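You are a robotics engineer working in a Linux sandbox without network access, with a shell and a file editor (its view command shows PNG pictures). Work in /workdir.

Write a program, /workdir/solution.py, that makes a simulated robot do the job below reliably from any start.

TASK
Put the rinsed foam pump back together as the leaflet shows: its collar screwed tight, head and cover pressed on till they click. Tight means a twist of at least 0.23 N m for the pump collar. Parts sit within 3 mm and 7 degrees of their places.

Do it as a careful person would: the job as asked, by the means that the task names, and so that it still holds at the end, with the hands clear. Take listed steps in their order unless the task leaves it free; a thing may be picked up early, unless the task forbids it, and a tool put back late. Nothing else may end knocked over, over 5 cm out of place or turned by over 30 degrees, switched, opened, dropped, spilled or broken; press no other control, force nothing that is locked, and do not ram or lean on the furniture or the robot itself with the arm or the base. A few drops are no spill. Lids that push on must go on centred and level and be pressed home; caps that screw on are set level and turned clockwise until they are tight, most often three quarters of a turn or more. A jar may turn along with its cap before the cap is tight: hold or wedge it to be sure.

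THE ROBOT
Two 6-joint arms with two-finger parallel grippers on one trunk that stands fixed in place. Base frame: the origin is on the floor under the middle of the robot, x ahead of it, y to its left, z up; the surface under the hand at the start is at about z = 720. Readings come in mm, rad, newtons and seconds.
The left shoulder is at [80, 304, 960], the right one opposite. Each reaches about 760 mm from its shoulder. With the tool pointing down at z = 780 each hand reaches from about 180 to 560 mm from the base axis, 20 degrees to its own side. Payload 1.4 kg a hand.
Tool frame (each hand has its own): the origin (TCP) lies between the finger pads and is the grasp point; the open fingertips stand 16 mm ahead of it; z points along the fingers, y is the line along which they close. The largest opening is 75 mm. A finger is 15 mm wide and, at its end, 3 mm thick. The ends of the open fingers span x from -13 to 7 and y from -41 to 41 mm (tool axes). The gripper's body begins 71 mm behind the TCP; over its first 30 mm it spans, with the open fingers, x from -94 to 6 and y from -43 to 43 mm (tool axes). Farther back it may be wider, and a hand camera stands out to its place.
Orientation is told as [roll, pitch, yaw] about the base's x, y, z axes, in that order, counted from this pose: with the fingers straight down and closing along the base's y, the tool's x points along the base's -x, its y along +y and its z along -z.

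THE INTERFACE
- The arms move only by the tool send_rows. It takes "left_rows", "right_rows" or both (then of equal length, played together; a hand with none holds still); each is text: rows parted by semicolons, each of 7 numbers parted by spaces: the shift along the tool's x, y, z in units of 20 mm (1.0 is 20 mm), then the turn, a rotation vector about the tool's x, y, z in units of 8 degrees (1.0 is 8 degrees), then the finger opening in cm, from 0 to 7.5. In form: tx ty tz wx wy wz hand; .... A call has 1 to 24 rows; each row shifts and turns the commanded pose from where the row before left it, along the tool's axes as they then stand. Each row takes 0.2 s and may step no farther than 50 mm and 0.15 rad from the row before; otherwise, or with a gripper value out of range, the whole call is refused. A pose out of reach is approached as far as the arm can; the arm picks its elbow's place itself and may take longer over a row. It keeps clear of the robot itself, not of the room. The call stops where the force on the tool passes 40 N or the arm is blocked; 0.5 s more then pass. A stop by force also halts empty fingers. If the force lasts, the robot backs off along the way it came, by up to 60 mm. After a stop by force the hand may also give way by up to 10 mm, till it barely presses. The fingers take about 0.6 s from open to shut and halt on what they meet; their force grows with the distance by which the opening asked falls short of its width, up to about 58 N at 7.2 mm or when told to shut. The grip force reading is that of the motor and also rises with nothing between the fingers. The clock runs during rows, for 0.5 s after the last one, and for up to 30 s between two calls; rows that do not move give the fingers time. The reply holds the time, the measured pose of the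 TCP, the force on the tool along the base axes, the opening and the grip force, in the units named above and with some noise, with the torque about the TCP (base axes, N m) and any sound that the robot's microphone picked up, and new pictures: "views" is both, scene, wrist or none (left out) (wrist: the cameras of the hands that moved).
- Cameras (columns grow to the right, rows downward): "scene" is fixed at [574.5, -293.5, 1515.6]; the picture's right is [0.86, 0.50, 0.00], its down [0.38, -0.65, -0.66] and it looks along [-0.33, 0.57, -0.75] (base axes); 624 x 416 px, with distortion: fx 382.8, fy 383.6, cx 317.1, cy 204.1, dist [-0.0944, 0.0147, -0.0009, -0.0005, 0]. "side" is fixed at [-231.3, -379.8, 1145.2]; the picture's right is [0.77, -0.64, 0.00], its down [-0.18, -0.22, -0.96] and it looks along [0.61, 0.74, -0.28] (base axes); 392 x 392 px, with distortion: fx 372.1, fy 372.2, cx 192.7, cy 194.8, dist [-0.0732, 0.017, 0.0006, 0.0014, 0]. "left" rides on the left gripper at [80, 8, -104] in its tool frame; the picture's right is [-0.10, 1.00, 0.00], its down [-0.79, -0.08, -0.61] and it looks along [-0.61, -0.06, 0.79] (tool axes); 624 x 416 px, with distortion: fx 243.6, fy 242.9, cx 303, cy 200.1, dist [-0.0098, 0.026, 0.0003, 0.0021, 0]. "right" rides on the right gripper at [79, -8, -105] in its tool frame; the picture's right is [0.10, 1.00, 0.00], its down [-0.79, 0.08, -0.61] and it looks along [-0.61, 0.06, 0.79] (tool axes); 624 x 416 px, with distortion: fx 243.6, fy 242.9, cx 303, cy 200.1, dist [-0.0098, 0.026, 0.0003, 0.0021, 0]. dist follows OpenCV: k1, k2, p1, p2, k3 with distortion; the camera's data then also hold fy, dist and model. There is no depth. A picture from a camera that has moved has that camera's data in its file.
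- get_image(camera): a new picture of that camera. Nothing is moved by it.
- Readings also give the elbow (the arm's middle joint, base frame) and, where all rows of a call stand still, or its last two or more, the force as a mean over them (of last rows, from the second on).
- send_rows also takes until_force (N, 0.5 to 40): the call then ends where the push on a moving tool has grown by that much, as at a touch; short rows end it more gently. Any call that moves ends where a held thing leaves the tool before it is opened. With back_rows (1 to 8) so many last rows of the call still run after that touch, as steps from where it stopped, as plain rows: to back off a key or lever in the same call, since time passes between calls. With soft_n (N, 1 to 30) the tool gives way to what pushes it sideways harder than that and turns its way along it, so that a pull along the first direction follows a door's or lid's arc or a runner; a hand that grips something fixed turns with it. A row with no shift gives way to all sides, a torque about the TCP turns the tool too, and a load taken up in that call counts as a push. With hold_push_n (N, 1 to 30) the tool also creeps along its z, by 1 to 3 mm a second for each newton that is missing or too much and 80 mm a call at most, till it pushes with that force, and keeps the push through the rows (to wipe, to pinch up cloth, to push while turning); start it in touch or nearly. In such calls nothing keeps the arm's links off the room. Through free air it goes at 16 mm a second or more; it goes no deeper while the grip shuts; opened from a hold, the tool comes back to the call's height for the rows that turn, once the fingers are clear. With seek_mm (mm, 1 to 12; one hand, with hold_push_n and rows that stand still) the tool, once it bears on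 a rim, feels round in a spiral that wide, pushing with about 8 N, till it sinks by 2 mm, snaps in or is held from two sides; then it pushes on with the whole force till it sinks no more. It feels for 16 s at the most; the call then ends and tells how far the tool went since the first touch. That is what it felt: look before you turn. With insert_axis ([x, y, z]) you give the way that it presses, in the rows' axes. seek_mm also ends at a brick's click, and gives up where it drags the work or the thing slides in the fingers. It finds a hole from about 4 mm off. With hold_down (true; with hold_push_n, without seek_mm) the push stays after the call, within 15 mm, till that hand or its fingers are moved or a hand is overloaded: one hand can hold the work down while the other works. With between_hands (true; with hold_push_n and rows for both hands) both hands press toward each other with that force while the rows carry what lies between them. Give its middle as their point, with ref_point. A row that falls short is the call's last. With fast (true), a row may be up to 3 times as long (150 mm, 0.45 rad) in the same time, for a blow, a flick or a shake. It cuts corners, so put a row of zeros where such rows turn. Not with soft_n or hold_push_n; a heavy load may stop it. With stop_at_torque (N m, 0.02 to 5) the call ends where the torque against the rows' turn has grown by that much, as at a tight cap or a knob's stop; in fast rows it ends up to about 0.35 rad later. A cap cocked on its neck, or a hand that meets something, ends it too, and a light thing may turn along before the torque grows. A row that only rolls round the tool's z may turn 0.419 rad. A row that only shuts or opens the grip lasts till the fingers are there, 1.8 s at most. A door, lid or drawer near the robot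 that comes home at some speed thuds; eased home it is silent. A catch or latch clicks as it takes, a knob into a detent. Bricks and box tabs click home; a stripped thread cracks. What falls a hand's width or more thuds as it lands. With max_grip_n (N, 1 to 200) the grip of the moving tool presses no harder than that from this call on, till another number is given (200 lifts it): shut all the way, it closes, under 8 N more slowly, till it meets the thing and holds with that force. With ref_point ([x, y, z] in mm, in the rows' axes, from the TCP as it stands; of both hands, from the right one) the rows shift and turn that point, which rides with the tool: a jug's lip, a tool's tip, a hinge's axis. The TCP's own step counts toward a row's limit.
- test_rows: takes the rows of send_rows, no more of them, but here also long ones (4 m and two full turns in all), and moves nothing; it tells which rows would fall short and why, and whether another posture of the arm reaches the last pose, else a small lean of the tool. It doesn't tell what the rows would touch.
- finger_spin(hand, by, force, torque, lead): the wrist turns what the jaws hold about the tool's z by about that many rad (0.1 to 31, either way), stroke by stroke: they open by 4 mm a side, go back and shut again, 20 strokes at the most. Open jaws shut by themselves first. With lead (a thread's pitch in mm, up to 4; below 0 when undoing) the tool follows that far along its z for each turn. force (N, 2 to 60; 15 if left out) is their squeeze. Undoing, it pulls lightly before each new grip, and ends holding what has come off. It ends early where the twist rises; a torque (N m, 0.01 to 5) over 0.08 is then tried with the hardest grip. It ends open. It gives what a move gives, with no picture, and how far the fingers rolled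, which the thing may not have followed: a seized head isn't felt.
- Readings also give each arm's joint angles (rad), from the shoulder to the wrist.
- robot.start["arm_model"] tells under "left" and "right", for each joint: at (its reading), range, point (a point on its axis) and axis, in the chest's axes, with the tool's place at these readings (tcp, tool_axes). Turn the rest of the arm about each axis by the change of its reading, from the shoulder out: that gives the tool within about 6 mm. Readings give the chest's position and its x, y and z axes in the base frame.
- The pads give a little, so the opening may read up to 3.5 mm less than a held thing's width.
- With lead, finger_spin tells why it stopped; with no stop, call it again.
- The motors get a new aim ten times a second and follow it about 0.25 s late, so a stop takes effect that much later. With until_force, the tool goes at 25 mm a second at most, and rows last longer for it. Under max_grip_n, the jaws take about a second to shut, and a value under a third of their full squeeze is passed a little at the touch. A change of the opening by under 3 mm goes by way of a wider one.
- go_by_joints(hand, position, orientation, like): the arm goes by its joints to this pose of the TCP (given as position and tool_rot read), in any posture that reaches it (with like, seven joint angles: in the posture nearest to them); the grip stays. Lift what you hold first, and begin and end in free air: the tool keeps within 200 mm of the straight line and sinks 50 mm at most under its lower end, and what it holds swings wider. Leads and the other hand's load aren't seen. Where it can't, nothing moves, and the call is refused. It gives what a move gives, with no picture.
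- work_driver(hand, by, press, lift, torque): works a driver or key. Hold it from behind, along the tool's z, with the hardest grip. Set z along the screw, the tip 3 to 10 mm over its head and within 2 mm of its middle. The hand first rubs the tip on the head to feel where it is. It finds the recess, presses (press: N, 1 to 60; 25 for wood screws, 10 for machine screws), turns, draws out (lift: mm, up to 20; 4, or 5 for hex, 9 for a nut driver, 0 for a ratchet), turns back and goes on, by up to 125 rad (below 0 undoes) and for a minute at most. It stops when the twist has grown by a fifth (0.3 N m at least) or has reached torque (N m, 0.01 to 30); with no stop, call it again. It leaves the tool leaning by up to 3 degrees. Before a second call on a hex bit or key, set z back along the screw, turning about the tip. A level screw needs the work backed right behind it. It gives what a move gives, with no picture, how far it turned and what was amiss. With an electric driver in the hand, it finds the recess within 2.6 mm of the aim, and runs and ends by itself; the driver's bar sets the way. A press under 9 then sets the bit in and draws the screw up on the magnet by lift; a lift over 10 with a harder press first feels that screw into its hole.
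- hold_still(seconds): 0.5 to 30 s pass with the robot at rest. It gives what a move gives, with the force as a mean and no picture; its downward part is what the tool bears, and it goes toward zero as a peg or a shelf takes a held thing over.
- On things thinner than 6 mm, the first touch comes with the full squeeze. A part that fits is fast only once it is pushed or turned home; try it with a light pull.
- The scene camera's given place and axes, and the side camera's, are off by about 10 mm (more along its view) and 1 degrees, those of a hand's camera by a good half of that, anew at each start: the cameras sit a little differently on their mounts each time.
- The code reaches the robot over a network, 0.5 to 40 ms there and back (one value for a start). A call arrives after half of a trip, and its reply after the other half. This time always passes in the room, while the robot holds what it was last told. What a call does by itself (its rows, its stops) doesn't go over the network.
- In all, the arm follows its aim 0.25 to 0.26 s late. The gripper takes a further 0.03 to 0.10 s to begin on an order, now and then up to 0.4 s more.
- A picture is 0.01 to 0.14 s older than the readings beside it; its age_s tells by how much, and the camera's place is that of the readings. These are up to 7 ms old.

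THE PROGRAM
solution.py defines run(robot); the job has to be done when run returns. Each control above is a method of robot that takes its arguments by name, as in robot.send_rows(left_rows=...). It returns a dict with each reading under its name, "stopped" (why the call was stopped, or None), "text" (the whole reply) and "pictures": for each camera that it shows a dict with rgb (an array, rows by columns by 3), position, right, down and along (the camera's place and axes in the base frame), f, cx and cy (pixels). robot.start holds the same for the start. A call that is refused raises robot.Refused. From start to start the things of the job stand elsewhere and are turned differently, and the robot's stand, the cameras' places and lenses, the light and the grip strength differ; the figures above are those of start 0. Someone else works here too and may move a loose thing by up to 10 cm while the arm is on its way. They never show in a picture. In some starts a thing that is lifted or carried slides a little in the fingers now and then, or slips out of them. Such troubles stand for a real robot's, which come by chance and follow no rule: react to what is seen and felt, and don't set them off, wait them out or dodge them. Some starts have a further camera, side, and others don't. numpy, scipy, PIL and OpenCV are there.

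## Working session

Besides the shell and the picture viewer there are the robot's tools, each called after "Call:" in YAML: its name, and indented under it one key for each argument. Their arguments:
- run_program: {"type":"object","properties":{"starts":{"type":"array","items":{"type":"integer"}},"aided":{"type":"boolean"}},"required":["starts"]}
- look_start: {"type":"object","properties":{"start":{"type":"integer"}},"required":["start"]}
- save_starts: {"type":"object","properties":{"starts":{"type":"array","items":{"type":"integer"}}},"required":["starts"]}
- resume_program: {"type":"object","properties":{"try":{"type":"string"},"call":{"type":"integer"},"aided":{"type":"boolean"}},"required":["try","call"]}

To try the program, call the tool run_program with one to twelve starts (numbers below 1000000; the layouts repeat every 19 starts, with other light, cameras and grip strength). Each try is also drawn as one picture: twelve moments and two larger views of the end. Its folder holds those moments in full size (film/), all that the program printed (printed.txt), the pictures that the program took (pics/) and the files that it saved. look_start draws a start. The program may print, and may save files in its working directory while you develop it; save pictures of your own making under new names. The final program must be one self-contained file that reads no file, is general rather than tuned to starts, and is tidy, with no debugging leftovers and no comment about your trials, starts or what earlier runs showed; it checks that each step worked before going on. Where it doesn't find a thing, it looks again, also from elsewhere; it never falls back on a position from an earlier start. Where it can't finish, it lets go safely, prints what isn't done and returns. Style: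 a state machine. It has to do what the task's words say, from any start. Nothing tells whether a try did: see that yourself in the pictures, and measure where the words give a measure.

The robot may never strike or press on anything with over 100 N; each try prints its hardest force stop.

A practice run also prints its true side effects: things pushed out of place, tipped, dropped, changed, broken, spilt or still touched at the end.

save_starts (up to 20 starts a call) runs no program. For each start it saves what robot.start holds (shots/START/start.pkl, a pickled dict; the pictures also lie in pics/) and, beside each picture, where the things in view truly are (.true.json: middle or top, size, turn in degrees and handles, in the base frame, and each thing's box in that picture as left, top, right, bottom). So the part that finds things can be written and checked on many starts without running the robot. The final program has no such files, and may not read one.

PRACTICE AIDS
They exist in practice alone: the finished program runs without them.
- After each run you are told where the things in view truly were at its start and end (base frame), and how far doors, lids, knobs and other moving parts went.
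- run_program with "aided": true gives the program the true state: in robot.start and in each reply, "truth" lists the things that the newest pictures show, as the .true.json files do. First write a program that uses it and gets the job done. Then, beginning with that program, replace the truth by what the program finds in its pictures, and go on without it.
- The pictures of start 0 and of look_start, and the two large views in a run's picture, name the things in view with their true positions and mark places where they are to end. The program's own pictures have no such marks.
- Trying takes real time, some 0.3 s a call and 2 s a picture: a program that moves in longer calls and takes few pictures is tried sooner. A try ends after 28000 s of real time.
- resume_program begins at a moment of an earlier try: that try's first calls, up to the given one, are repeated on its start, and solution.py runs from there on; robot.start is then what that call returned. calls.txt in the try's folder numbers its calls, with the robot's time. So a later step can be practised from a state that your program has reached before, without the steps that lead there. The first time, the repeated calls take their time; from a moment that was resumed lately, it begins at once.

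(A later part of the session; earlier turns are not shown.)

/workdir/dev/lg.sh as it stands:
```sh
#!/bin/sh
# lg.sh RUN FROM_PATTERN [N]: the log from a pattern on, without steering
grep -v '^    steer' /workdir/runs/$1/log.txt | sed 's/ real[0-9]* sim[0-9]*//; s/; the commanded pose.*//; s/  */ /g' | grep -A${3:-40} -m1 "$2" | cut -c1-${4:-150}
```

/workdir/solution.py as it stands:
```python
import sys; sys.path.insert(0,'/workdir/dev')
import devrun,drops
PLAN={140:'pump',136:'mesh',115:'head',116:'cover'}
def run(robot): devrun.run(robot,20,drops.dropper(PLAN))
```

```bash
cd /workdir/dev; sh lg.sh 052_start115 "^FETCH head" 26 130; for s in 110 113; do echo; grep -A22 -m1 "^INSERT collar" ../runs/052_start$s/log.txt | sed 's/ real[0-9]* sim[0-9]*//; s/  */ /g' | cut -c1-330 | sed '/^RECOVER/,$d'; done; echo; grep -B9 -A4 -m1 "finger met" ../runs/052_start147/log.txt | cut -c1-200
```

```text
FETCH head call384
 grip l pinch23 play22 aside0 skew0.0 lean0.30 m1.5 
 042_pick_head l d[5.7 1.9 0.2] s0.71 tilt0 T[-1.9 2.3 1. ] 0
 nozzle [-0.8 0.6 0. ]
setback: the head's nozzle would be between the fingers
RECOVER head call390
FETCH head call392
 grip l pinch23 play22 aside0 skew0.0 lean0.30 m1.0 
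 043_pick_head l d[-2.9 -3.5 -0.1] s0.61 tilt0 T[-4.7 -1.2 0.8] 0
 044_pick_head l d[1.4 0.1 0.1] s0.64 tilt0 T[-3.4 -1.1 1. ] 0
 gap 29.7 31.2
INSERT head call405
 [407] heard: thud
DROPPED head row 5 of 13 at [283. 203. 837.] gap 0.0
setback: the head left the fingers
RECOVER head call409
 045 hunt head at [270. 200.] [339.8 182.5 735. ] s0.69 tilt180 T[-7.2 -1.5 1. ] 180 T [347. 184. 734.]
 047 study(2) [337.9 188.7 735.5] s0.70 tilt180 T[-9.1 4.7 1.5] 180
 049 study(2) [337.2 186.1 735. ] s0.70 tilt180 T[-9.8 2.1 1. ] 180
FETCH head call429
 grip l pinch23 play22 aside0 skew0.0 lean2.55 m1.7 goal [300. 220. 739.5] [-0.9 0. -0.4]
 050_pick_head l d[ 1.9 -1.6 0.6] s0.63 tilt180 T[-7.9 0.4 1.7] 180
 051_pick_head l d[ 0.3 -0.9 1. ] s0.59 tilt180 T[-7.5 -0.4 2.7] 180
 [437] stopped in row 3 (left hand): the force on the tool changed by as much as was asked
setback: a finger met something at the head
RECOVER head call437
 053 study(2) [338.2 186. 735.3] s0.70 tilt180 T[-8.8 2. 1.3] 180

INSERT collar call247
 029_cmp_collar m1.5/0.8/1.8/0.5 foot176.2 d[-1. 3.3] tilt1.0 lift3.4 bot0.87 bar0.88 pis0.70 col0.92 T foot177 d[0. 4.] tilt0
 030_cmp_collar m1.0/0.8/1.2/0.7 foot149.7 d[ 1. -0.4] tilt0.8 lift2.6 bot0.79 bar0.83 pis0.86 col0.90 T foot151 d[2. 0.] tilt1
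 steer 1.2/6.5/1 0.9/4.6/1 0.8/2.4/-0 0.5/0.9/1 0.7/0.5/0 0.7/0.7/0 0.7/0.7/-1 0.9/1.6/-1 1.4/1.9/-0 0.9/1.7/0 0.3/0.9/0 0.4/-0.6/0 0.7/-1.2/3 1.2/-2.1/3 2.1/-2.4/4 3.8/11.1/1 7.6/11.1/3
 caught
 031_cmp_collar m1.0/0.8/1.3/0.7 foot151.1 d[ 0.9 -0.7] tilt0.2 lift2.3 bot0.88 bar0.74 pis0.87 col0.90 T foot153 d[2. 0.] tilt1
 steer 0.5/6.6/1 0.6/5.3/1 0.4/4.1/1 0.6/2.0/0 0.3/1.3/1 0.2/-0.1/1 0.3/-2.0/1 3.4/10.7/2 7.0/10.9/4
 caught
 032_cmp_collar m1.3/0.8/1.4/0.7 foot152.3 d[-0.4 0.7] tilt0.2 lift3.1 bot0.83 bar0.83 pis0.80 col0.92 T foot153 d[0. 1.] tilt2
 steer 1.5/5.2/1 0.7/4.2/0 0.5/2.5/0 0.4/1.1/0 0.1/-1.3/0 4.3/11.6/5
 caught
 033_cmp_collar m1.2/0.8/1.4/0.7 foot151.6 d[ 0.1 -0.2] tilt0.4 lift2.9 bot0.88 bar0.85 pis0.83 col0.90 T foot153 d[1. 0.] tilt1
 steer 0.9/5.8/-1 0.2/4.2/-0 0.3/3.6/0 0.3/1.1/1 0.5/-0.5/-0 0.4/-1.4/1 4.1/11.4/4 8.1/11.3/5
CHECK collar call323
 034_cmp_collar m1.3/0.8/0.4/0.7 CHECK 9.6 tilt5.3 bot0.78 bar0.00 pis0.33 col0.87 T 18.0 tilt7
setback: the collar is not seated

INSERT collar call234
 026_cmp_collar m1.4/0.8/2.0/0.7 foot171.2 d[1. 3.4] tilt1.0 lift2.1 bot0.88 bar0.91 pis0.61 col0.81 T foot171 d[1. 4.] tilt2
 027_cmp_collar m0.9/0.8/1.8/0.8 foot149.3 d[ 1.1 -3.1] tilt1.5 lift1.4 bot0.88 bar0.86 pis0.71 col0.85 T foot151 d[-1. -1.] tilt0
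 steer 0.4/6.1/0 0.9/4.4/0 0.6/1.2/-0 1.1/1.1/1 0.8/1.0/1 0.5/1.2/1 0.7/1.1/-0 0.7/1.2/-0 0.8/1.2/0 0.6/1.1/0 1.0/0.6/0 0.3/0.2/2 0.6/-1.3/2 1.2/-1.4/4 1.5/-1.5/4 1.3/-1.6/5
 caught
 028_cmp_collar m1.1/0.8/1.8/0.8 foot150.1 d[-1.1 -0.1] tilt0.6 lift1.4 bot0.88 bar0.85 pis0.76 col0.86 T foot152 d[-2. 1.] tilt2
 steer 1.0/5.5/-0 1.0/4.1/1 0.1/2.7/-0 0.3/0.1/0 1.0/-1.7/2 0.8/-1.8/4 2.0/-1.6/3 1.4/-1.7/5
 caught
 029_cmp_collar m1.1/0.8/1.8/0.8 foot150.7 d[-0.4 -1.5] tilt0.6 lift1.4 bot0.87 bar0.86 pis0.76 col0.86 T foot152 d[-1. 0.] tilt2
 steer 0.5/6.2/0 0.7/5.0/1 0.5/3.9/1 0.8/2.1/-0 1.0/0.7/-0 0.8/0.7/-0 0.4/1.1/0 0.7/0.1/1 1.2/-1.2/2 1.3/-1.4/3 2.7/-1.6/3 1.7/-1.9/4
 caught
 030_cmp_collar m1.1/0.8/1.8/0.8 foot151.0 d[ 0.2 -0.1] tilt0.6 lift1.4 bot0.88 bar0.85 pis0.78 col0.86 T foot152 d[0. 1.] tilt2
 steer 1.6/5.6/0 0.6/3.6/-1 0.5/1.3/-0 0.7/1.3/-0 1.0/0.1/0 0.7/-0.7/1 0.5/-1.6/2 0.7/-1.7/4 1.7/-1.8/3 1.4/-2.1/4
 caught
 031_cmp_collar m1.0/0.8/1.8/0.8 foot151.7 d[ 0.7 -1.1] tilt0.2 lift1.4 bot0.88 bar0.85 pis0.82 col0.87 T foot153 d[0. 0.] tilt2
 steer 0.7/5.7/-1 0.6/3.8/0 0.3/2.4/1 0.7/0.8/-0 0.1/0.5/0 0.8/-0.5/1 0.4/-2.3/0 3.0/10.3/5 5.9/10.2/6
CHECK collar call325
 032_cmp_collar m0.9/0.8/0.5/0.8 CHECK 9.4 tilt4.2 bot0.76 bar0.00 pis0.53 col0.91 T 18.0 tilt7
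setback: the collar is not seated

SCREW mesh call277 real771 sim434
  032_seen_collar l d[-1.   1.   0.1] s2.34 tilt0 T[ 6.7 -0.4  0.2] 0
  gap 49.9 50.8
  spun [ -1.2  -2.9 122.4] [-3.4 -0.3  7.8] 0.07
  spun [  1.5  -6.4 120.9] [ 1.6 -3.5  9.8] 0.09
  spun [  0.1  -5.  120.7] [ 0.6 -6.6 10.8] 0.08
  spun [ 10.9  11.9 122.1] [ 0.3 -1.3  8.8] 0.02
  033_seen_collar l d[-16.5  -8.3  -0.1] s1.88 tilt0 T[ 8.1 -0.7  2.1] 0
   [298] stopped in row 7 (left hand): the force on the tool changed by as much as was asked; the commanded pose now lies on the row's line, as far along as the tool got
setback: a finger met the pump
RECOVER mesh call298 real874 sim482
SCREW mesh call300 real879 sim485
  034_seen_collar l d[-1.8 -1.3 -0.1] s2.20 tilt0 T[ 6.3 -1.   2.1] 0
  gap 49.7 50.8
```

```bash
cd /workdir/dev; cat > t_caught.py <<'EOF'
import glob,sys,collections,re
C=collections.defaultdict(list)
for f in sorted(sum((glob.glob('/workdir/runs/%s_*/log.txt'%r) for r in sys.argv[1:]),[])):
    n=collections.Counter(); cur=None
    for l in open(f):
        if l.startswith('INSERT'): cur=l.split()[1]; n[cur]+=0
        if l.startswith('  caught'): n[cur]+=1
    for k,v in n.items(): C[k].append(v)
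for k,v in C.items(): print(k,''.join(str(min(x,9)) if x else '.' for x in v))
EOF
python3 t_caught.py 045 046 051 052; sh lg.sh 052_start115 "finger met something at the head" 90 130 | grep -v "^RECOVER\|^ align\|hunt.*None" | head -70
```

```text
barrel ....................................
spring ....................................
pin ....................................
piston ....................................
collar ...9..1..41..32.2..1......5..4......
mesh .................................
head .........................1.....
cover ..............................
setback: a finger met something at the head
 053 study(2) [338.2 186. 735.3] s0.70 tilt180 T[-8.8 2. 1.3] 180
FETCH head call446
 grip l pinch23 play22 aside0 skew0.0 lean2.55 m1.7 goal [300. 220. 739.5] [-0.9 0. -0.4]
 054_pick_head l d[ 0.6 -1. 0.5] s0.64 tilt180 T[-8.2 1. 1.8] 180
 055_pick_head l d[ 0.6 -1.9 1. ] s0.60 tilt180 T[-7.6 -0.9 2.8] 180
 [455] stopped in row 3 (left hand): the force on the tool changed by as much as was asked
setback: a finger met something at the head
 057 study(2) [338. 185.9 735.9] s0.69 tilt180 T[-9. 1.9 1.9] 180
FETCH head call463
 grip l pinch23 play22 aside0 skew0.0 lean2.55 m1.7 goal [300. 220. 739.5] [-0.9 0. -0.4]
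 058_pick_head l d[0.2 0.2 0.8] s0.64 tilt180 T[-8.7 2.1 2.7] 180
 059_pick_head l d[ 2.4 -2.8 0.1] s0.53 tilt180 T[-6.4 -0.7 2.8] 180
 [473] stopped in row 4 (left hand): the force on the tool changed by as much as was asked
setback: a finger met something at the head
 061 study(2) [337.1 186.5 734.9] s0.69 tilt180 T[-9.9 2.5 0.9] 180
FETCH head call482
 grip l pinch23 play22 aside0 skew0.0 lean2.70 m1.9 goal [250. 230. 739.5] [-0.9 0. -0.4]
 062_pick_head l d[ 0.8 -0.7 0.5] s0.66 tilt180 T[-9.2 1.7 1.4] 180
 063_pick_head l d[ 1. -1.6 1.1] s0.59 tilt180 T[-8.1 0.2 2.5] 180
 gap 29.5 31.2
PUT_DOWN head call496
 064_seen_head l d[ 6.9 -4.1 -1.8] s0.44 tilt114 T[-4.1 -0.1 5.7] 74
 066 study(2) [252.7 224.2 732.4] s0.63 tilt74 T[-8.3 -1.8 0.4] 74
FETCH head call518
 grip l pinch23 play22 aside0 skew0.0 lean1.65 m1.7 goal [303.1 220.8 732.9] [-0.9 -0.2 0.3]
 067_pick_head l d[3. 1.1 0.7] s0.62 tilt74 T[-5.2 -0.7 1.1] 74
 068_pick_head l d[ 1.1 -0.2 0.1] s0.57 tilt74 T[-4.1 -1. 1.1] 74
 gap 34.0 31.2
PUT_DOWN head call528
 069_seen_head l d[ 0.6 -1.9 0.5] s0.60 tilt74 T[-3.3 1. 1.4] 75
 071 study(2) [301.5 218.8 734.5] s0.55 tilt75 T[-5.5 0.8 2.5] 75
FETCH head call548
 grip l pinch23 play22 aside0 skew0.0 lean1.35 m1.8 
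 072_pick_head l d[ 0.6 -0.6 -0.6] s0.61 tilt75 T[-5. 0.2 1.9] 75
 073_pick_head l d[1. 0.5 0.9] s0.55 tilt75 T[-3.9 0.8 2.8] 75
 gap 34.2 31.2
INSERT head call562
 074_cmp_head m0.6/0.6/2.1/0.9 foot168.0 d[-9.8 -5.2] tilt3.9 lift-7.8 bot0.38 pis0.55 col0.63 mes0.67 hea0.70 T foot171 d[3. 1.] 
setback: a pose is out of the left arm's reach
INSERT head call567
setback: there is no room for both hands at the pump
SET_ASIDE head call567
PUT_DOWN head call567
 075_seen_head l d[-0.7 -0.9 0.1] s0.50 tilt74 T[-8.4 -1.2 1. ] 74
 077 study(2) [291.1 218.1 732.7] s0.57 tilt76 T[-8.9 0.1 0.7] 74
FETCH head call590
 grip l pinch23 play22 aside0 skew0.0 lean1.20 m1.9 
 078_pick_head l d[ 0.9 -1.8 0. ] s0.53 tilt76 T[-8. -1.7 0.8] 74
 079_pick_head l d[ 1.9 -0.6 0.3] s0.49 tilt75 T[-6.1 -2.2 1.1] 74
 gap 33.9 31.2
INSERT head call604
 080_cmp_head m0.9/0.7/2.1/0.7 foot171.0 d[-1.6 0.8] tilt3.1 lift-6.9 bot0.49 pis0.65 col0.62 mes0.66 hea0.74 T foot174 d[13. 3.] 
 081_cmp_head m0.7/0.8/2.0/0.7 foot161.9 d[2.1 1.3] tilt1.2 lift-7.6 bot0.32 pis0.64 col0.64 mes0.70 hea0.78 T foot166 d[17. 4.] t
 caught
 082_cmp_head m0.6/0.7/2.1/0.8 foot164.2 d[ 1.1 -0.7] tilt0.9 lift-6.5 bot0.39 pis0.62 col0.62 mes0.79 hea0.72 T foot167 d[15. 1.]
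 [640] heard: thud, thud
CHECK head call642
 084_cmp_head m1.8/0.4/1.8/0.2 CHECK 3.1 tilt1.0 bot0.86 pis0.62 col0.98 mes0.73 hea0.35 T -859.7 tilt74
setback: the head is not on the pump
setback: the head is nowhere to be seen
CHECK head call717
 103_cmp_head m1.6/0.3/1.4/0.3 CHECK 6.0 tilt1.2 bot0.82 pis0.00 col0.91 mes0.40 hea0.35 T -859.7 tilt74
setback: the head is not on the pump
```

```bash
cd /workdir; ls; ls dev; wc -l dev/src/*.py; cat dev/build.sh; cat dev/final.py
```

```text
dev
pics
runs
shots
solution.py
start0
E.pkl
__pycache__
arm.py
base.py
both.sh
build.sh
cache.py
crop.py
devrun.py
drops.py
dumps.py
e1.py
e2.py
ed.py
errfit.py
errfit2.py
errs.pkl
errs.py
exp_hold.py
fallback_042.py
final.py
fing.pkl
fingers.py
lg.sh
logrobot.py
mont.py
ov.py
phys.py
pics.py
pump.py
pump_old.py
reach.py
show.py
src
src_v1
src_v2
src_v3
src_v4
src_v5
src_v6
src_v7
src_v8
src_v9
surveys
t1.py
t_al.py
t_body.py
t_body2.py
t_cage.py
t_caught.py
t_cmp.py
t_cov.py
t_dry.py
t_dry2.py
t_fine.py
t_fine2.py
t_fine3.py
t_flip.py
t_grip.py
t_head.py
t_hold.py
t_holder.py
t_hunt.py
t_loc.py
t_look.py
t_mc.py
t_mem.py
t_neck.py
t_ortho.py
t_pale.py
t_pick.py
t_plan.py
t_rot.py
t_scene.py
t_spr.py
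t_spr2.py
t_study.py
t_survey.py
t_sv.py
t_sv2.py
t_tilt.py
t_top.py
t_v.py
truth.py
vis.py
wrapper.py
wrapper_forced.py
   194 dev/src/1_geometry.py
   169 dev/src/2_parts.py
   402 dev/src/3_vision.py
   301 dev/src/4_room.py
   258 dev/src/5_arm.py
   328 dev/src/6_plans.py
   855 dev/src/7_job.py
  2507 total
#!/bin/sh
cd /workdir/dev; cat src/[0-9]*.py > pump.py
"""Writes the single-file program without the tracing."""
import re,ast,sys
s=open('/workdir/dev/pump.py').read()
s=s.replace('def trace(*what):\n    pass\n\n\n','')
s=re.sub(r'^ *trace\(.*\)\n','',s,flags=re.M)
assert not re.search(r'\btrace\(',s); ast.parse(s)
open(sys.argv[1] if len(sys.argv)>1 else '/workdir/solution.py','w').write(s); print(len(s.splitlines()),'lines')
```

```bash
cd /workdir; sh dev/build.sh; python3 dev/final.py; cat dev/src/1_geometry.py dev/src/2_parts.py
```

```text
2480 lines
"""Puts a foam pump back together with two arms.

The hand cameras survey the table; the same pictures calibrate the soft arms. Each part is then
picked, measured in the hand against the pump by both cameras, lowered in, and checked. Lengths are
in mm, angles in rad, and positions in the base frame unless a name says otherwise.
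"""
from dataclasses import dataclass, replace
from itertools import islice, product

import cv2
import numpy as np
from scipy.optimize import least_squares
from scipy.sparse.csgraph import dijkstra
from scipy.spatial.distance import cdist
from scipy.spatial.transform import Rotation

TABLE = 720.0
UP = np.array([0.0, 0.0, 1.0])
DOWN = np.diag([-1.0, 1.0, -1.0])


class Setback(Exception):
    """A step did not work out; the state machine looks again and retries."""


class ShutIn(Setback):
    """An arm has no clear way to where it should go."""


# ---------------------------------------------------------------- geometry

def norm(v):
    return np.sqrt(np.einsum("...i,...i", v, v))


def unit(v):
    return v / np.maximum(norm(v), 1e-9)[..., None]


def turn(vector):
    return Rotation.from_rotvec(vector).as_matrix()


def turn_vector(matrix):
    return Rotation.from_matrix(matrix).as_rotvec()


def about(axis, angle):
    angle = np.asarray(angle, float)
    rot = np.zeros(angle.shape + (3, 3))
    i, j = (axis + 1) % 3, (axis + 2) % 3
    rot[..., axis, axis] = 1
    rot[..., i, i] = rot[..., j, j] = np.cos(angle)
    rot[..., j, i], rot[..., i, j] = np.sin(angle), -np.sin(angle)
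    return rot


def facing(yaw, lean=0.0, roll=0.0):
    """Tool axes with the fingers leaning from straight down toward the heading yaw."""
    return about(2, yaw) @ about(1, -np.asarray(lean)) @ about(0, roll) @ DOWN


def frame(axis):
    """Right-handed axes whose z is the given one; y is level, and the base's y where z is about plumb."""
    x = unit(np.cross([0, 1, 0] if abs(axis[2]) > 0.94 else np.cross(UP, axis), axis))
    return np.c_[x, np.cross(axis, x), axis]


def angle_between(a, b):
    return np.arctan2(norm(np.cross(a, b)), a @ b)


def swing_onto(a, b):
    """The shortest rotation that takes the direction a to b."""
    return turn(unit(np.cross(a, b)) * angle_between(a, b))


def circle(count):
    return np.arange(count) * 2 * np.pi / count


def grid(*axes):
    return np.stack(np.meshgrid(*axes, indexing="ij"), -1).reshape(-1, len(axes)).astype(float)


def span(half, step):
    return np.arange(-int(half / step), int(half / step) + 1) * step


# ---------------------------------------------------------------- the arm's build

JOINT_LOW = np.array([-2.5, -1.536, -1.536, -3.107, -1.536, -2.059])
JOINT_HIGH = np.array([2.5, 2.059, 1.483, -0.035, 1.536, 2.059])
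LINKS = np.array([264.0, np.hypot(245, 60), 74.0])
ELBOW_BEND = np.arctan2(245, 60)
TO_WRIST = np.array([-44.0, 0.0, -166.2])
FINGERTIP = 16.0
ERROR_SPREAD = np.repeat([4.0, 2.0, 10.0, 1.0], [6, 3, 3, 3])


def forward(base, q):
    """TCP, tool axes, and the places of shoulder, elbow and the two wrist joints."""
    pitch = np.cumsum(q[..., 1:4], -1) + [0, ELBOW_BEND, np.pi]
    zero = np.zeros(q.shape[:-1] + (1,))
    out = 20 + np.concatenate([zero, np.cumsum(LINKS * np.sin(pitch), -1)], -1)
    high = np.concatenate([zero, np.cumsum(LINKS * np.cos(pitch), -1)], -1)
    chain = base + np.stack([out * np.cos(q[..., :1]), out * np.sin(q[..., :1]), high], -1)
    rot = (about(2, q[..., 0]) @ about(1, pitch[..., 2] - np.pi)
           @ about(0, q[..., 4]) @ about(2, q[..., 5]) @ DOWN)
    return chain[..., 3, :] - rot @ TO_WRIST, rot, chain


def inverse(base, tcp, rot):
    wrist = tcp + rot @ TO_WRIST - base
    heading = np.arctan2(wrist[..., 1], wrist[..., 0])
    m = about(2, -heading) @ rot @ DOWN
    pitch = np.arctan2(m[..., 0, 2], m[..., 2, 2])
    out = norm(wrist[..., :2]) - 20 + LINKS[2] * np.sin(pitch)
    high = wrist[..., 2] + LINKS[2] * np.cos(pitch)
    upper, fore = LINKS[:2]
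    bend = np.arccos(np.clip((out ** 2 + high ** 2 - upper ** 2 - fore ** 2) / (2 * upper * fore), -1, 1))
    shoulder = np.arctan2(out, high) - np.arctan2(fore * np.sin(bend), upper + fore * np.cos(bend))
    elbow = bend - ELBOW_BEND
    return np.stack([heading, shoulder, elbow, pitch - shoulder - elbow,
                     -np.arcsin(np.clip(m[..., 1, 2], -1, 1)), np.arctan2(m[..., 1, 0], m[..., 1, 1])], -1)


def joint_room(q):
    """How far the joints are from their limits and the elbow from being stretched."""
    return np.minimum(np.minimum(q - JOINT_LOW, JOINT_HIGH - q).min(-1), 0.6 * (q[..., 2] + ELBOW_BEND - 0.2))


def joint_error(error, q):
    """What the true joints differ from the read ones: six offsets and three sags, in 0.01 rad."""
    tcp, rot, chain = forward(np.zeros(3), q)
    weight = tcp + rot @ [-44, 0, -120]
    out = np.stack([np.cos(q[..., 0]), np.sin(q[..., 0]), 0 * q[..., 0]], -1)
    lever = ((weight[..., None, :] - chain[..., :3, :]) * out[..., None, :]).sum(-1) / 300
    change = np.zeros(q.shape) + error[:6]
    change[..., 1:4] += error[6:9] * (lever - [0.9, 0.5, 0])
    return change / 100


def finger_balls():
    """Balls (x, y, z, radius) that fill the finger on the tool's +y side when it is shut."""
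    balls = []
    for z in (13.5, 8, 1, -8, -19, -32, -47, -61):
        far = np.interp(z, [-62, -42, 16], [-94, -57, -6.5])
        radius = np.interp(z, [-53, -11, 16], [12.5, 3.7, 2.0])
        count = 2 + int((6.6 - far) / (2 * radius + 6))
        balls += [(x, radius, z, radius) for x in np.linspace(6.6 - radius, far + radius, count)]
    return np.array(balls)


FINGER_BALLS = finger_balls()
PALM_BALLS = np.vstack([np.c_[grid([-81, -56, -31, -6], [-31, 0, 31], [-86]), np.full(12, 17.0)],
                        [(-44, 0, -125, 40), (-44, 0, -160, 42)]])
CAMERA_BALLS = np.array([(86, 0, -113, 24), (50, 0, -125, 10), (20, 0, -130, 10)], float)

# The outlines of the two fingers as the left hand's camera sees them when they are shut.
FINGER_OUTLINES = np.array([
    [(6.88, -24.8, -59.48), (6.57, -25.04, -52.77), (6.62, -7.36, -10.89), (6.46, -2.81, 15.36),
     (6.75, -0.11, 16.69), (-6.76, 0.32, 15.32), (-56.66, -2.73, -41.62)],
    [(4.31, 24.9, -60.95), (5.98, 23.6, -48.44), (6.57, 7.35, -10.92), (6.44, 2.81, 15.36),
     (6.74, 0.16, 16.66), (-6.8, -0.34, 15.3), (-46.93, 1.91, -30.59)]])


def hand_balls(gap):
    """Groups of balls in tool axes: two fingers, the palm, the camera."""
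    finger = FINGER_BALLS + [0, gap / 2, 0, 0]
    return [finger, finger * [1, -1, 1, 1], PALM_BALLS, CAMERA_BALLS]


def link_balls(chain):
    """Balls along the upper arm, the forearm and the wrist, with the wrist's motor."""
    elbow, knuckle, wrist = chain[..., 1, :], chain[..., 2, :], chain[..., 3, :]
    along = unit(knuckle - elbow)
    level = unit((knuckle - chain[..., 0, :]) * [1, 1, 0])
    side = np.cross(UP, level)
    back = np.cross(along, side)
    motor = np.cross(unit(wrist - knuckle), side)
    centres = [chain[..., 0, :] * (1 - f) + elbow * f for f in (0.5, 0.75, 1)]
    centres += [elbow * (1 - f) + knuckle * f + back * 50 * (1 - f) for f in (0.15, 0.35, 0.55, 0.78, 1)]
    centres += [wrist, wrist + motor * 58]
    centres = np.stack(centres, -2)
    return np.concatenate([centres, np.full(centres.shape[:-1] + (1,), 44.0)], -1)


def carried(balls, tcp, rot):
    """Balls in tool axes, placed at one pose or at many."""
    centres = tcp[..., None, :] + balls[:, :3] @ np.swapaxes(rot, -1, -2)
    return np.concatenate([centres, np.broadcast_to(balls[:, 3:], centres.shape[:-1] + (1,))], -1)


# ---------------------------------------------------------------- the parts

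class Kind:
    """A part as a solid of revolution.

    The profile, (radius, height), runs from the foot up the outside and down the inside. The tint
    is the mix of red, green and blue in which the part is brighter than its surroundings (none for
    a part that is told by its fine texture), and contrast is by about how much at least. A pale or
    black part is also told by the run of its faint edges. The part is held with squeeze newtons at the first of
    the heights pinches, and at any of them to be set down again.
    """

    def __init__(self, name, profile, tint, contrast, pinches=(0.0,), squeeze=0.0, clear=False):
        self.name, self.contrast, self.squeeze, self.clear = name, contrast, squeeze, clear
        self.pinches, self.pinch = pinches, pinches[0]
        self.profile = np.array(profile, float)
        self.tint = None if tint is None else np.array(tint, np.float32)
        self.pale, self.faint = tint is GREY, tint in (GREY, BLACK)
        self.radius, self.height = self.profile.max(0)
        self.stands = self.height < 5 * self.profile[1, 0]
        section = np.zeros((int(self.height * 5) + 12, int(self.radius * 5) + 12), np.uint8)
        corners = self.profile - (self.profile[:, :1] == 0) * [1, 0]
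        cv2.fillPoly(section, [np.round((corners * 5 + [0, 5]) * 16).astype(np.int32)], 1, shift=4)
        self.section = section > 0
        self.core = cv2.erode(section, np.ones((3, 3), np.uint8), borderType=cv2.BORDER_REPLICATE) > 0
        self.field = cv2.distanceTransform(1 - np.pad(section, ((150, 150), (0, 150))), cv2.DIST_L2, 0) / 5
        self.known_edges = {}
        heights = np.arange(0.5, self.height)
        self.bulk = np.average(heights, weights=[self.radius_at(h, h) ** 2 for h in heights]) - self.height / 2

    def width_at(self, height):
        return 2 * self.radius_at(height - 3, height + 3)

    def radius_at(self, low, high):
        rows = self.section[max(int(low * 5) + 5, 0):max(int(high * 5) + 6, 0)]
        return np.nonzero(rows.any(0))[0].max() / 5 if rows.any() else 0.0

    def distance(self, radial, height):
        cell = np.stack([height * 5 + 155, radial * 5], -1)
        inside = np.clip(cell, 0, np.array(self.field.shape) - 1)
        row, column = np.moveaxis(np.round(inside).astype(int), -1, 0)
        return np.hypot(self.field[row, column], norm(cell - inside) / 5)

    def hit(self, section, starts, ways, reach):
        points = starts[:, None] + reach[None, :, None] * ways[:, None]
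        row = np.clip(np.round(points[..., 2] * 5 + 5).astype(int), 0, section.shape[0] - 1)
        column = np.minimum(np.round(norm(points[..., :2]) * 5).astype(int), section.shape[1] - 1)
        return section[row, column].any(1)

    def edges(self, eye):
        """Points, tangents and outward ways (zero off the outline) of the edges seen from eye."""
        sight = eye - UP * self.height / 2
        key = (round(np.arctan2(sight[2], norm(sight[:2])) / 0.03), round(np.log(max(norm(sight), 60)) / 0.06))
        if key not in self.known_edges:
            rise, distance = key[0] * 0.03, np.exp(key[1] * 0.06)
            spot = distance * np.array([abs(np.cos(rise)), 0, np.sin(rise)]) + UP * self.height / 2
            self.known_edges[key] = self.trace_edges(spot, distance / 100)
        return self.known_edges[key] @ about(2, np.arctan2(eye[1], eye[0])).T

    def trace_edges(self, eye, step):
        def swept(pairs, angles):
            return np.stack(np.broadcast_arrays(pairs[..., 0] * np.cos(angles), pairs[..., 0] * np.sin(angles),
                                                pairs[..., 1]), -1)

        runs = np.diff(self.profile, axis=0)
        normals = unit(runs[:, ::-1] * [1, -1])
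        found = []
        for k, (start, run, normal) in enumerate(zip(self.profile, runs, normals)):
            cosine = (start[0] - normal[1] * (eye[2] - start[1]) / max(normal[0], 1e-6)) / eye[0]
            if normal[0] > 1e-3 and abs(cosine) < 1:
                count = max(1, int(norm(run) / step))
                line = start + (np.arange(count)[:, None] + 0.5) / count * run
                for angle in np.arccos(cosine) * np.array([[1], [-1]]) * np.ones(count):
                    found.append([swept(line, angle), swept(unit(run), angle), swept(normal, angle)])
            before = normals[k - 1]
            if k and start[0] > 0 and before[0] * normal[1] > before[1] * normal[0]:
                count = max(6, int(2 * np.pi * start[0] / step))
                angle = (np.arange(count) + 0.5) * 2 * np.pi / count
                ring = swept(start, angle)
                lit = [((eye - ring) * swept(n, angle)).sum(1) > 0 for n in (before, normal)]
                rim = lit[0] != lit[1]
                keep = rim | (lit[0] & lit[1] & (before @ normal < 0.8))
                tangent = swept(np.array([1.0, 0]), angle + np.pi / 2)
                found.append([ring[keep], tangent[keep], (swept(before + normal, angle) * rim[:, None])[keep]])
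        points, tangents, normals = np.concatenate(found, 1)
        sight = unit(eye - points)
        reach = np.arange(0.8, np.hypot(self.height, 2 * self.radius), 0.8)
        outward = unit(np.cross(tangents, sight))
        outward *= np.sign((outward * normals).sum(1))[:, None]
        outward[self.hit(self.section, points + 0.8 * outward, sight, np.r_[-reach, reach])] = 0
        return np.array([points, tangents, outward])[:, ~self.hit(self.core, points, sight, reach)]

    def rests(self):
        """Ways to lie on the table other than upright: the axis' slope and the middle's height."""
        hull = cv2.convexHull(np.vstack([self.profile, self.profile * [-1, 1]]).astype(np.float32))[:, 0]
        middle = np.array([0, self.height / 2])
        found = []
        for a, b in zip(hull, np.roll(hull, -1, 0)):
            inward = unit((b - a)[::-1] * [1, -1])
            inward *= np.sign(inward @ (middle - a))
            steady = 0 < (middle + [0, self.bulk] - a) @ unit(b - a) < norm(b - a)
            if steady and norm(b - a) > 0.15 * self.height and inward[0] >= 0 and inward[1] < 0.9:
                found.append((np.arccos(np.clip(inward[1], -1, 1)), inward @ (middle - a)))
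        return found


GREY, BLACK = (0.33, 0.33, 0.33), (-0.33, -0.33, -0.33)
BOTTLE = Kind("bottle", [(0, 0), (27, 0), (29, 2), (29, 88), (26.8, 96), (19.5, 103), (19.5, 118), (16.6, 118),
                         (16.6, 100), (26, 88), (26, 3), (0, 3)], GREY, 0.1, pinches=(111, 75, 45), squeeze=30)
BARREL = Kind("barrel", [(0, 0), (2.5, 0), (2.5, 44), (7.5, 48), (7.5, 74), (16, 82), (16, 106), (19, 106), (19, 114),
                         (14.3, 114), (14.3, 83), (5.8, 75), (5.8, 50), (0, 50)], (-1, 0, 1), 0.15, pinches=(110, 88, 60), squeeze=35)
SPRING = Kind("spring", [(0, 0), (4.9, 0), (4.9, 36), (0, 36)], None, 0.1, pinches=(32, 18), squeeze=10)
PIN = Kind("pin", [(0, 0), (0.8, 0), (2.5, 4.5), (2.5, 26), (4.8, 26), (4.8, 28.5), (2.5, 28.5), (2.5, 44), (1.5, 46), (0, 46)],
           (1, -0.5, -0.5), 0.15, pinches=(42, 14), squeeze=12)
PISTON = Kind("piston", [(0, 0), (13.5, 0), (13.5, 10), (6.2, 10), (6.2, 47.2), (4, 47.2), (4, 12), (0, 12)],
              (-0.5, 1, -0.5), 0.1, pinches=(38, 24), squeeze=35)
COLLAR = Kind("collar", [(20.5, 0), (25.4, 0), (25.4, 14.4), (23, 14.4), (23, 24), (10, 24), (10, 30.3), (6.8, 30.3),
                         (6.8, 20.5), (20.5, 20.5), (20.5, 0)], (0.5, 0.5, -1), 0.2, pinches=(9.5,), squeeze=35)
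MESH = Kind("mesh", [(0, 0), (3.5, 0), (3.5, 10), (6, 10), (6, 20), (0, 20)], (1, 0, -1), 0.2, pinches=(18, 14), squeeze=20)
HEAD = Kind("head", [(6.3, 0), (9.2, 0), (9.2, 20), (15.5, 22), (15.5, 28), (14, 29.4), (0, 29.4), (0, 21), (6.3, 21),
                     (6.3, 0)], BLACK, 0.15, pinches=(23,), squeeze=35)
COVER = Kind("cover", [(0, 0), (26, 0), (26, 52), (24, 54), (0, 54)], GREY, 0.03, pinches=(33, 20), squeeze=35, clear=True)
HOUSING = Kind("housing", [(0, 0), (29, 0), (29, 115), (22, 127), (0, 130)], (-1, 0, 1), 0.06, clear=True)

# The leaflet's order, with the height of each part's foot over the table in the finished pump.
SEAT = {BOTTLE: 0.0, BARREL: 12.0, SPRING: 62.0, PIN: 72.0, PISTON: 100.5, COLLAR: 105.8, MESH: 138.0,
        HEAD: 137.0, COVER: 120.2}
PUMP_BELOW_MESH = tuple(SEAT)[:6]
HOLDER_PLATE, HOLDER_RAIL = 5.0, 20.0


@dataclass
class Body:
    """A part where it is believed to be. What lies under floor is hidden in something else."""
    kind: Kind
    middle: np.ndarray
    axis: np.ndarray
    floor: float = -np.inf
    score: float = 0.0

    def at(self, height):
        return self.middle + self.axis * (height - self.kind.height / 2)

    @property
    def upright(self):
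        return self.axis[2] > 0.94

    def moved(self, shift, rot=np.eye(3)):
        return Body(self.kind, shift + rot @ self.middle, rot @ self.axis, score=self.score)

    def distance(self, points):
        offset = points - self.at(0)
        height = offset @ self.axis
        return self.kind.distance(norm(offset - height[..., None] * self.axis), height)

    def balls(self):
        """Small balls that trace the part's skin from inside."""
        found = []
        for height in np.linspace(2, self.kind.height - 2, 2 + int(self.kind.height / 12)):
            radius = self.kind.radius_at(height - 2, height + 2)
            ring = about(2, circle(8 if radius > 8 else 1))[:, :, 0] @ frame(self.axis).T * (radius - 2) * (radius > 8)
            found += [np.r_[self.at(height) + spoke, 2.0] for spoke in ring]
        return np.array(found)


def standing(kind, xy, foot=0.0, floor=-np.inf):
    return Body(kind, np.array([xy[0], xy[1], TABLE + foot + kind.height / 2]), UP, TABLE + floor)
```

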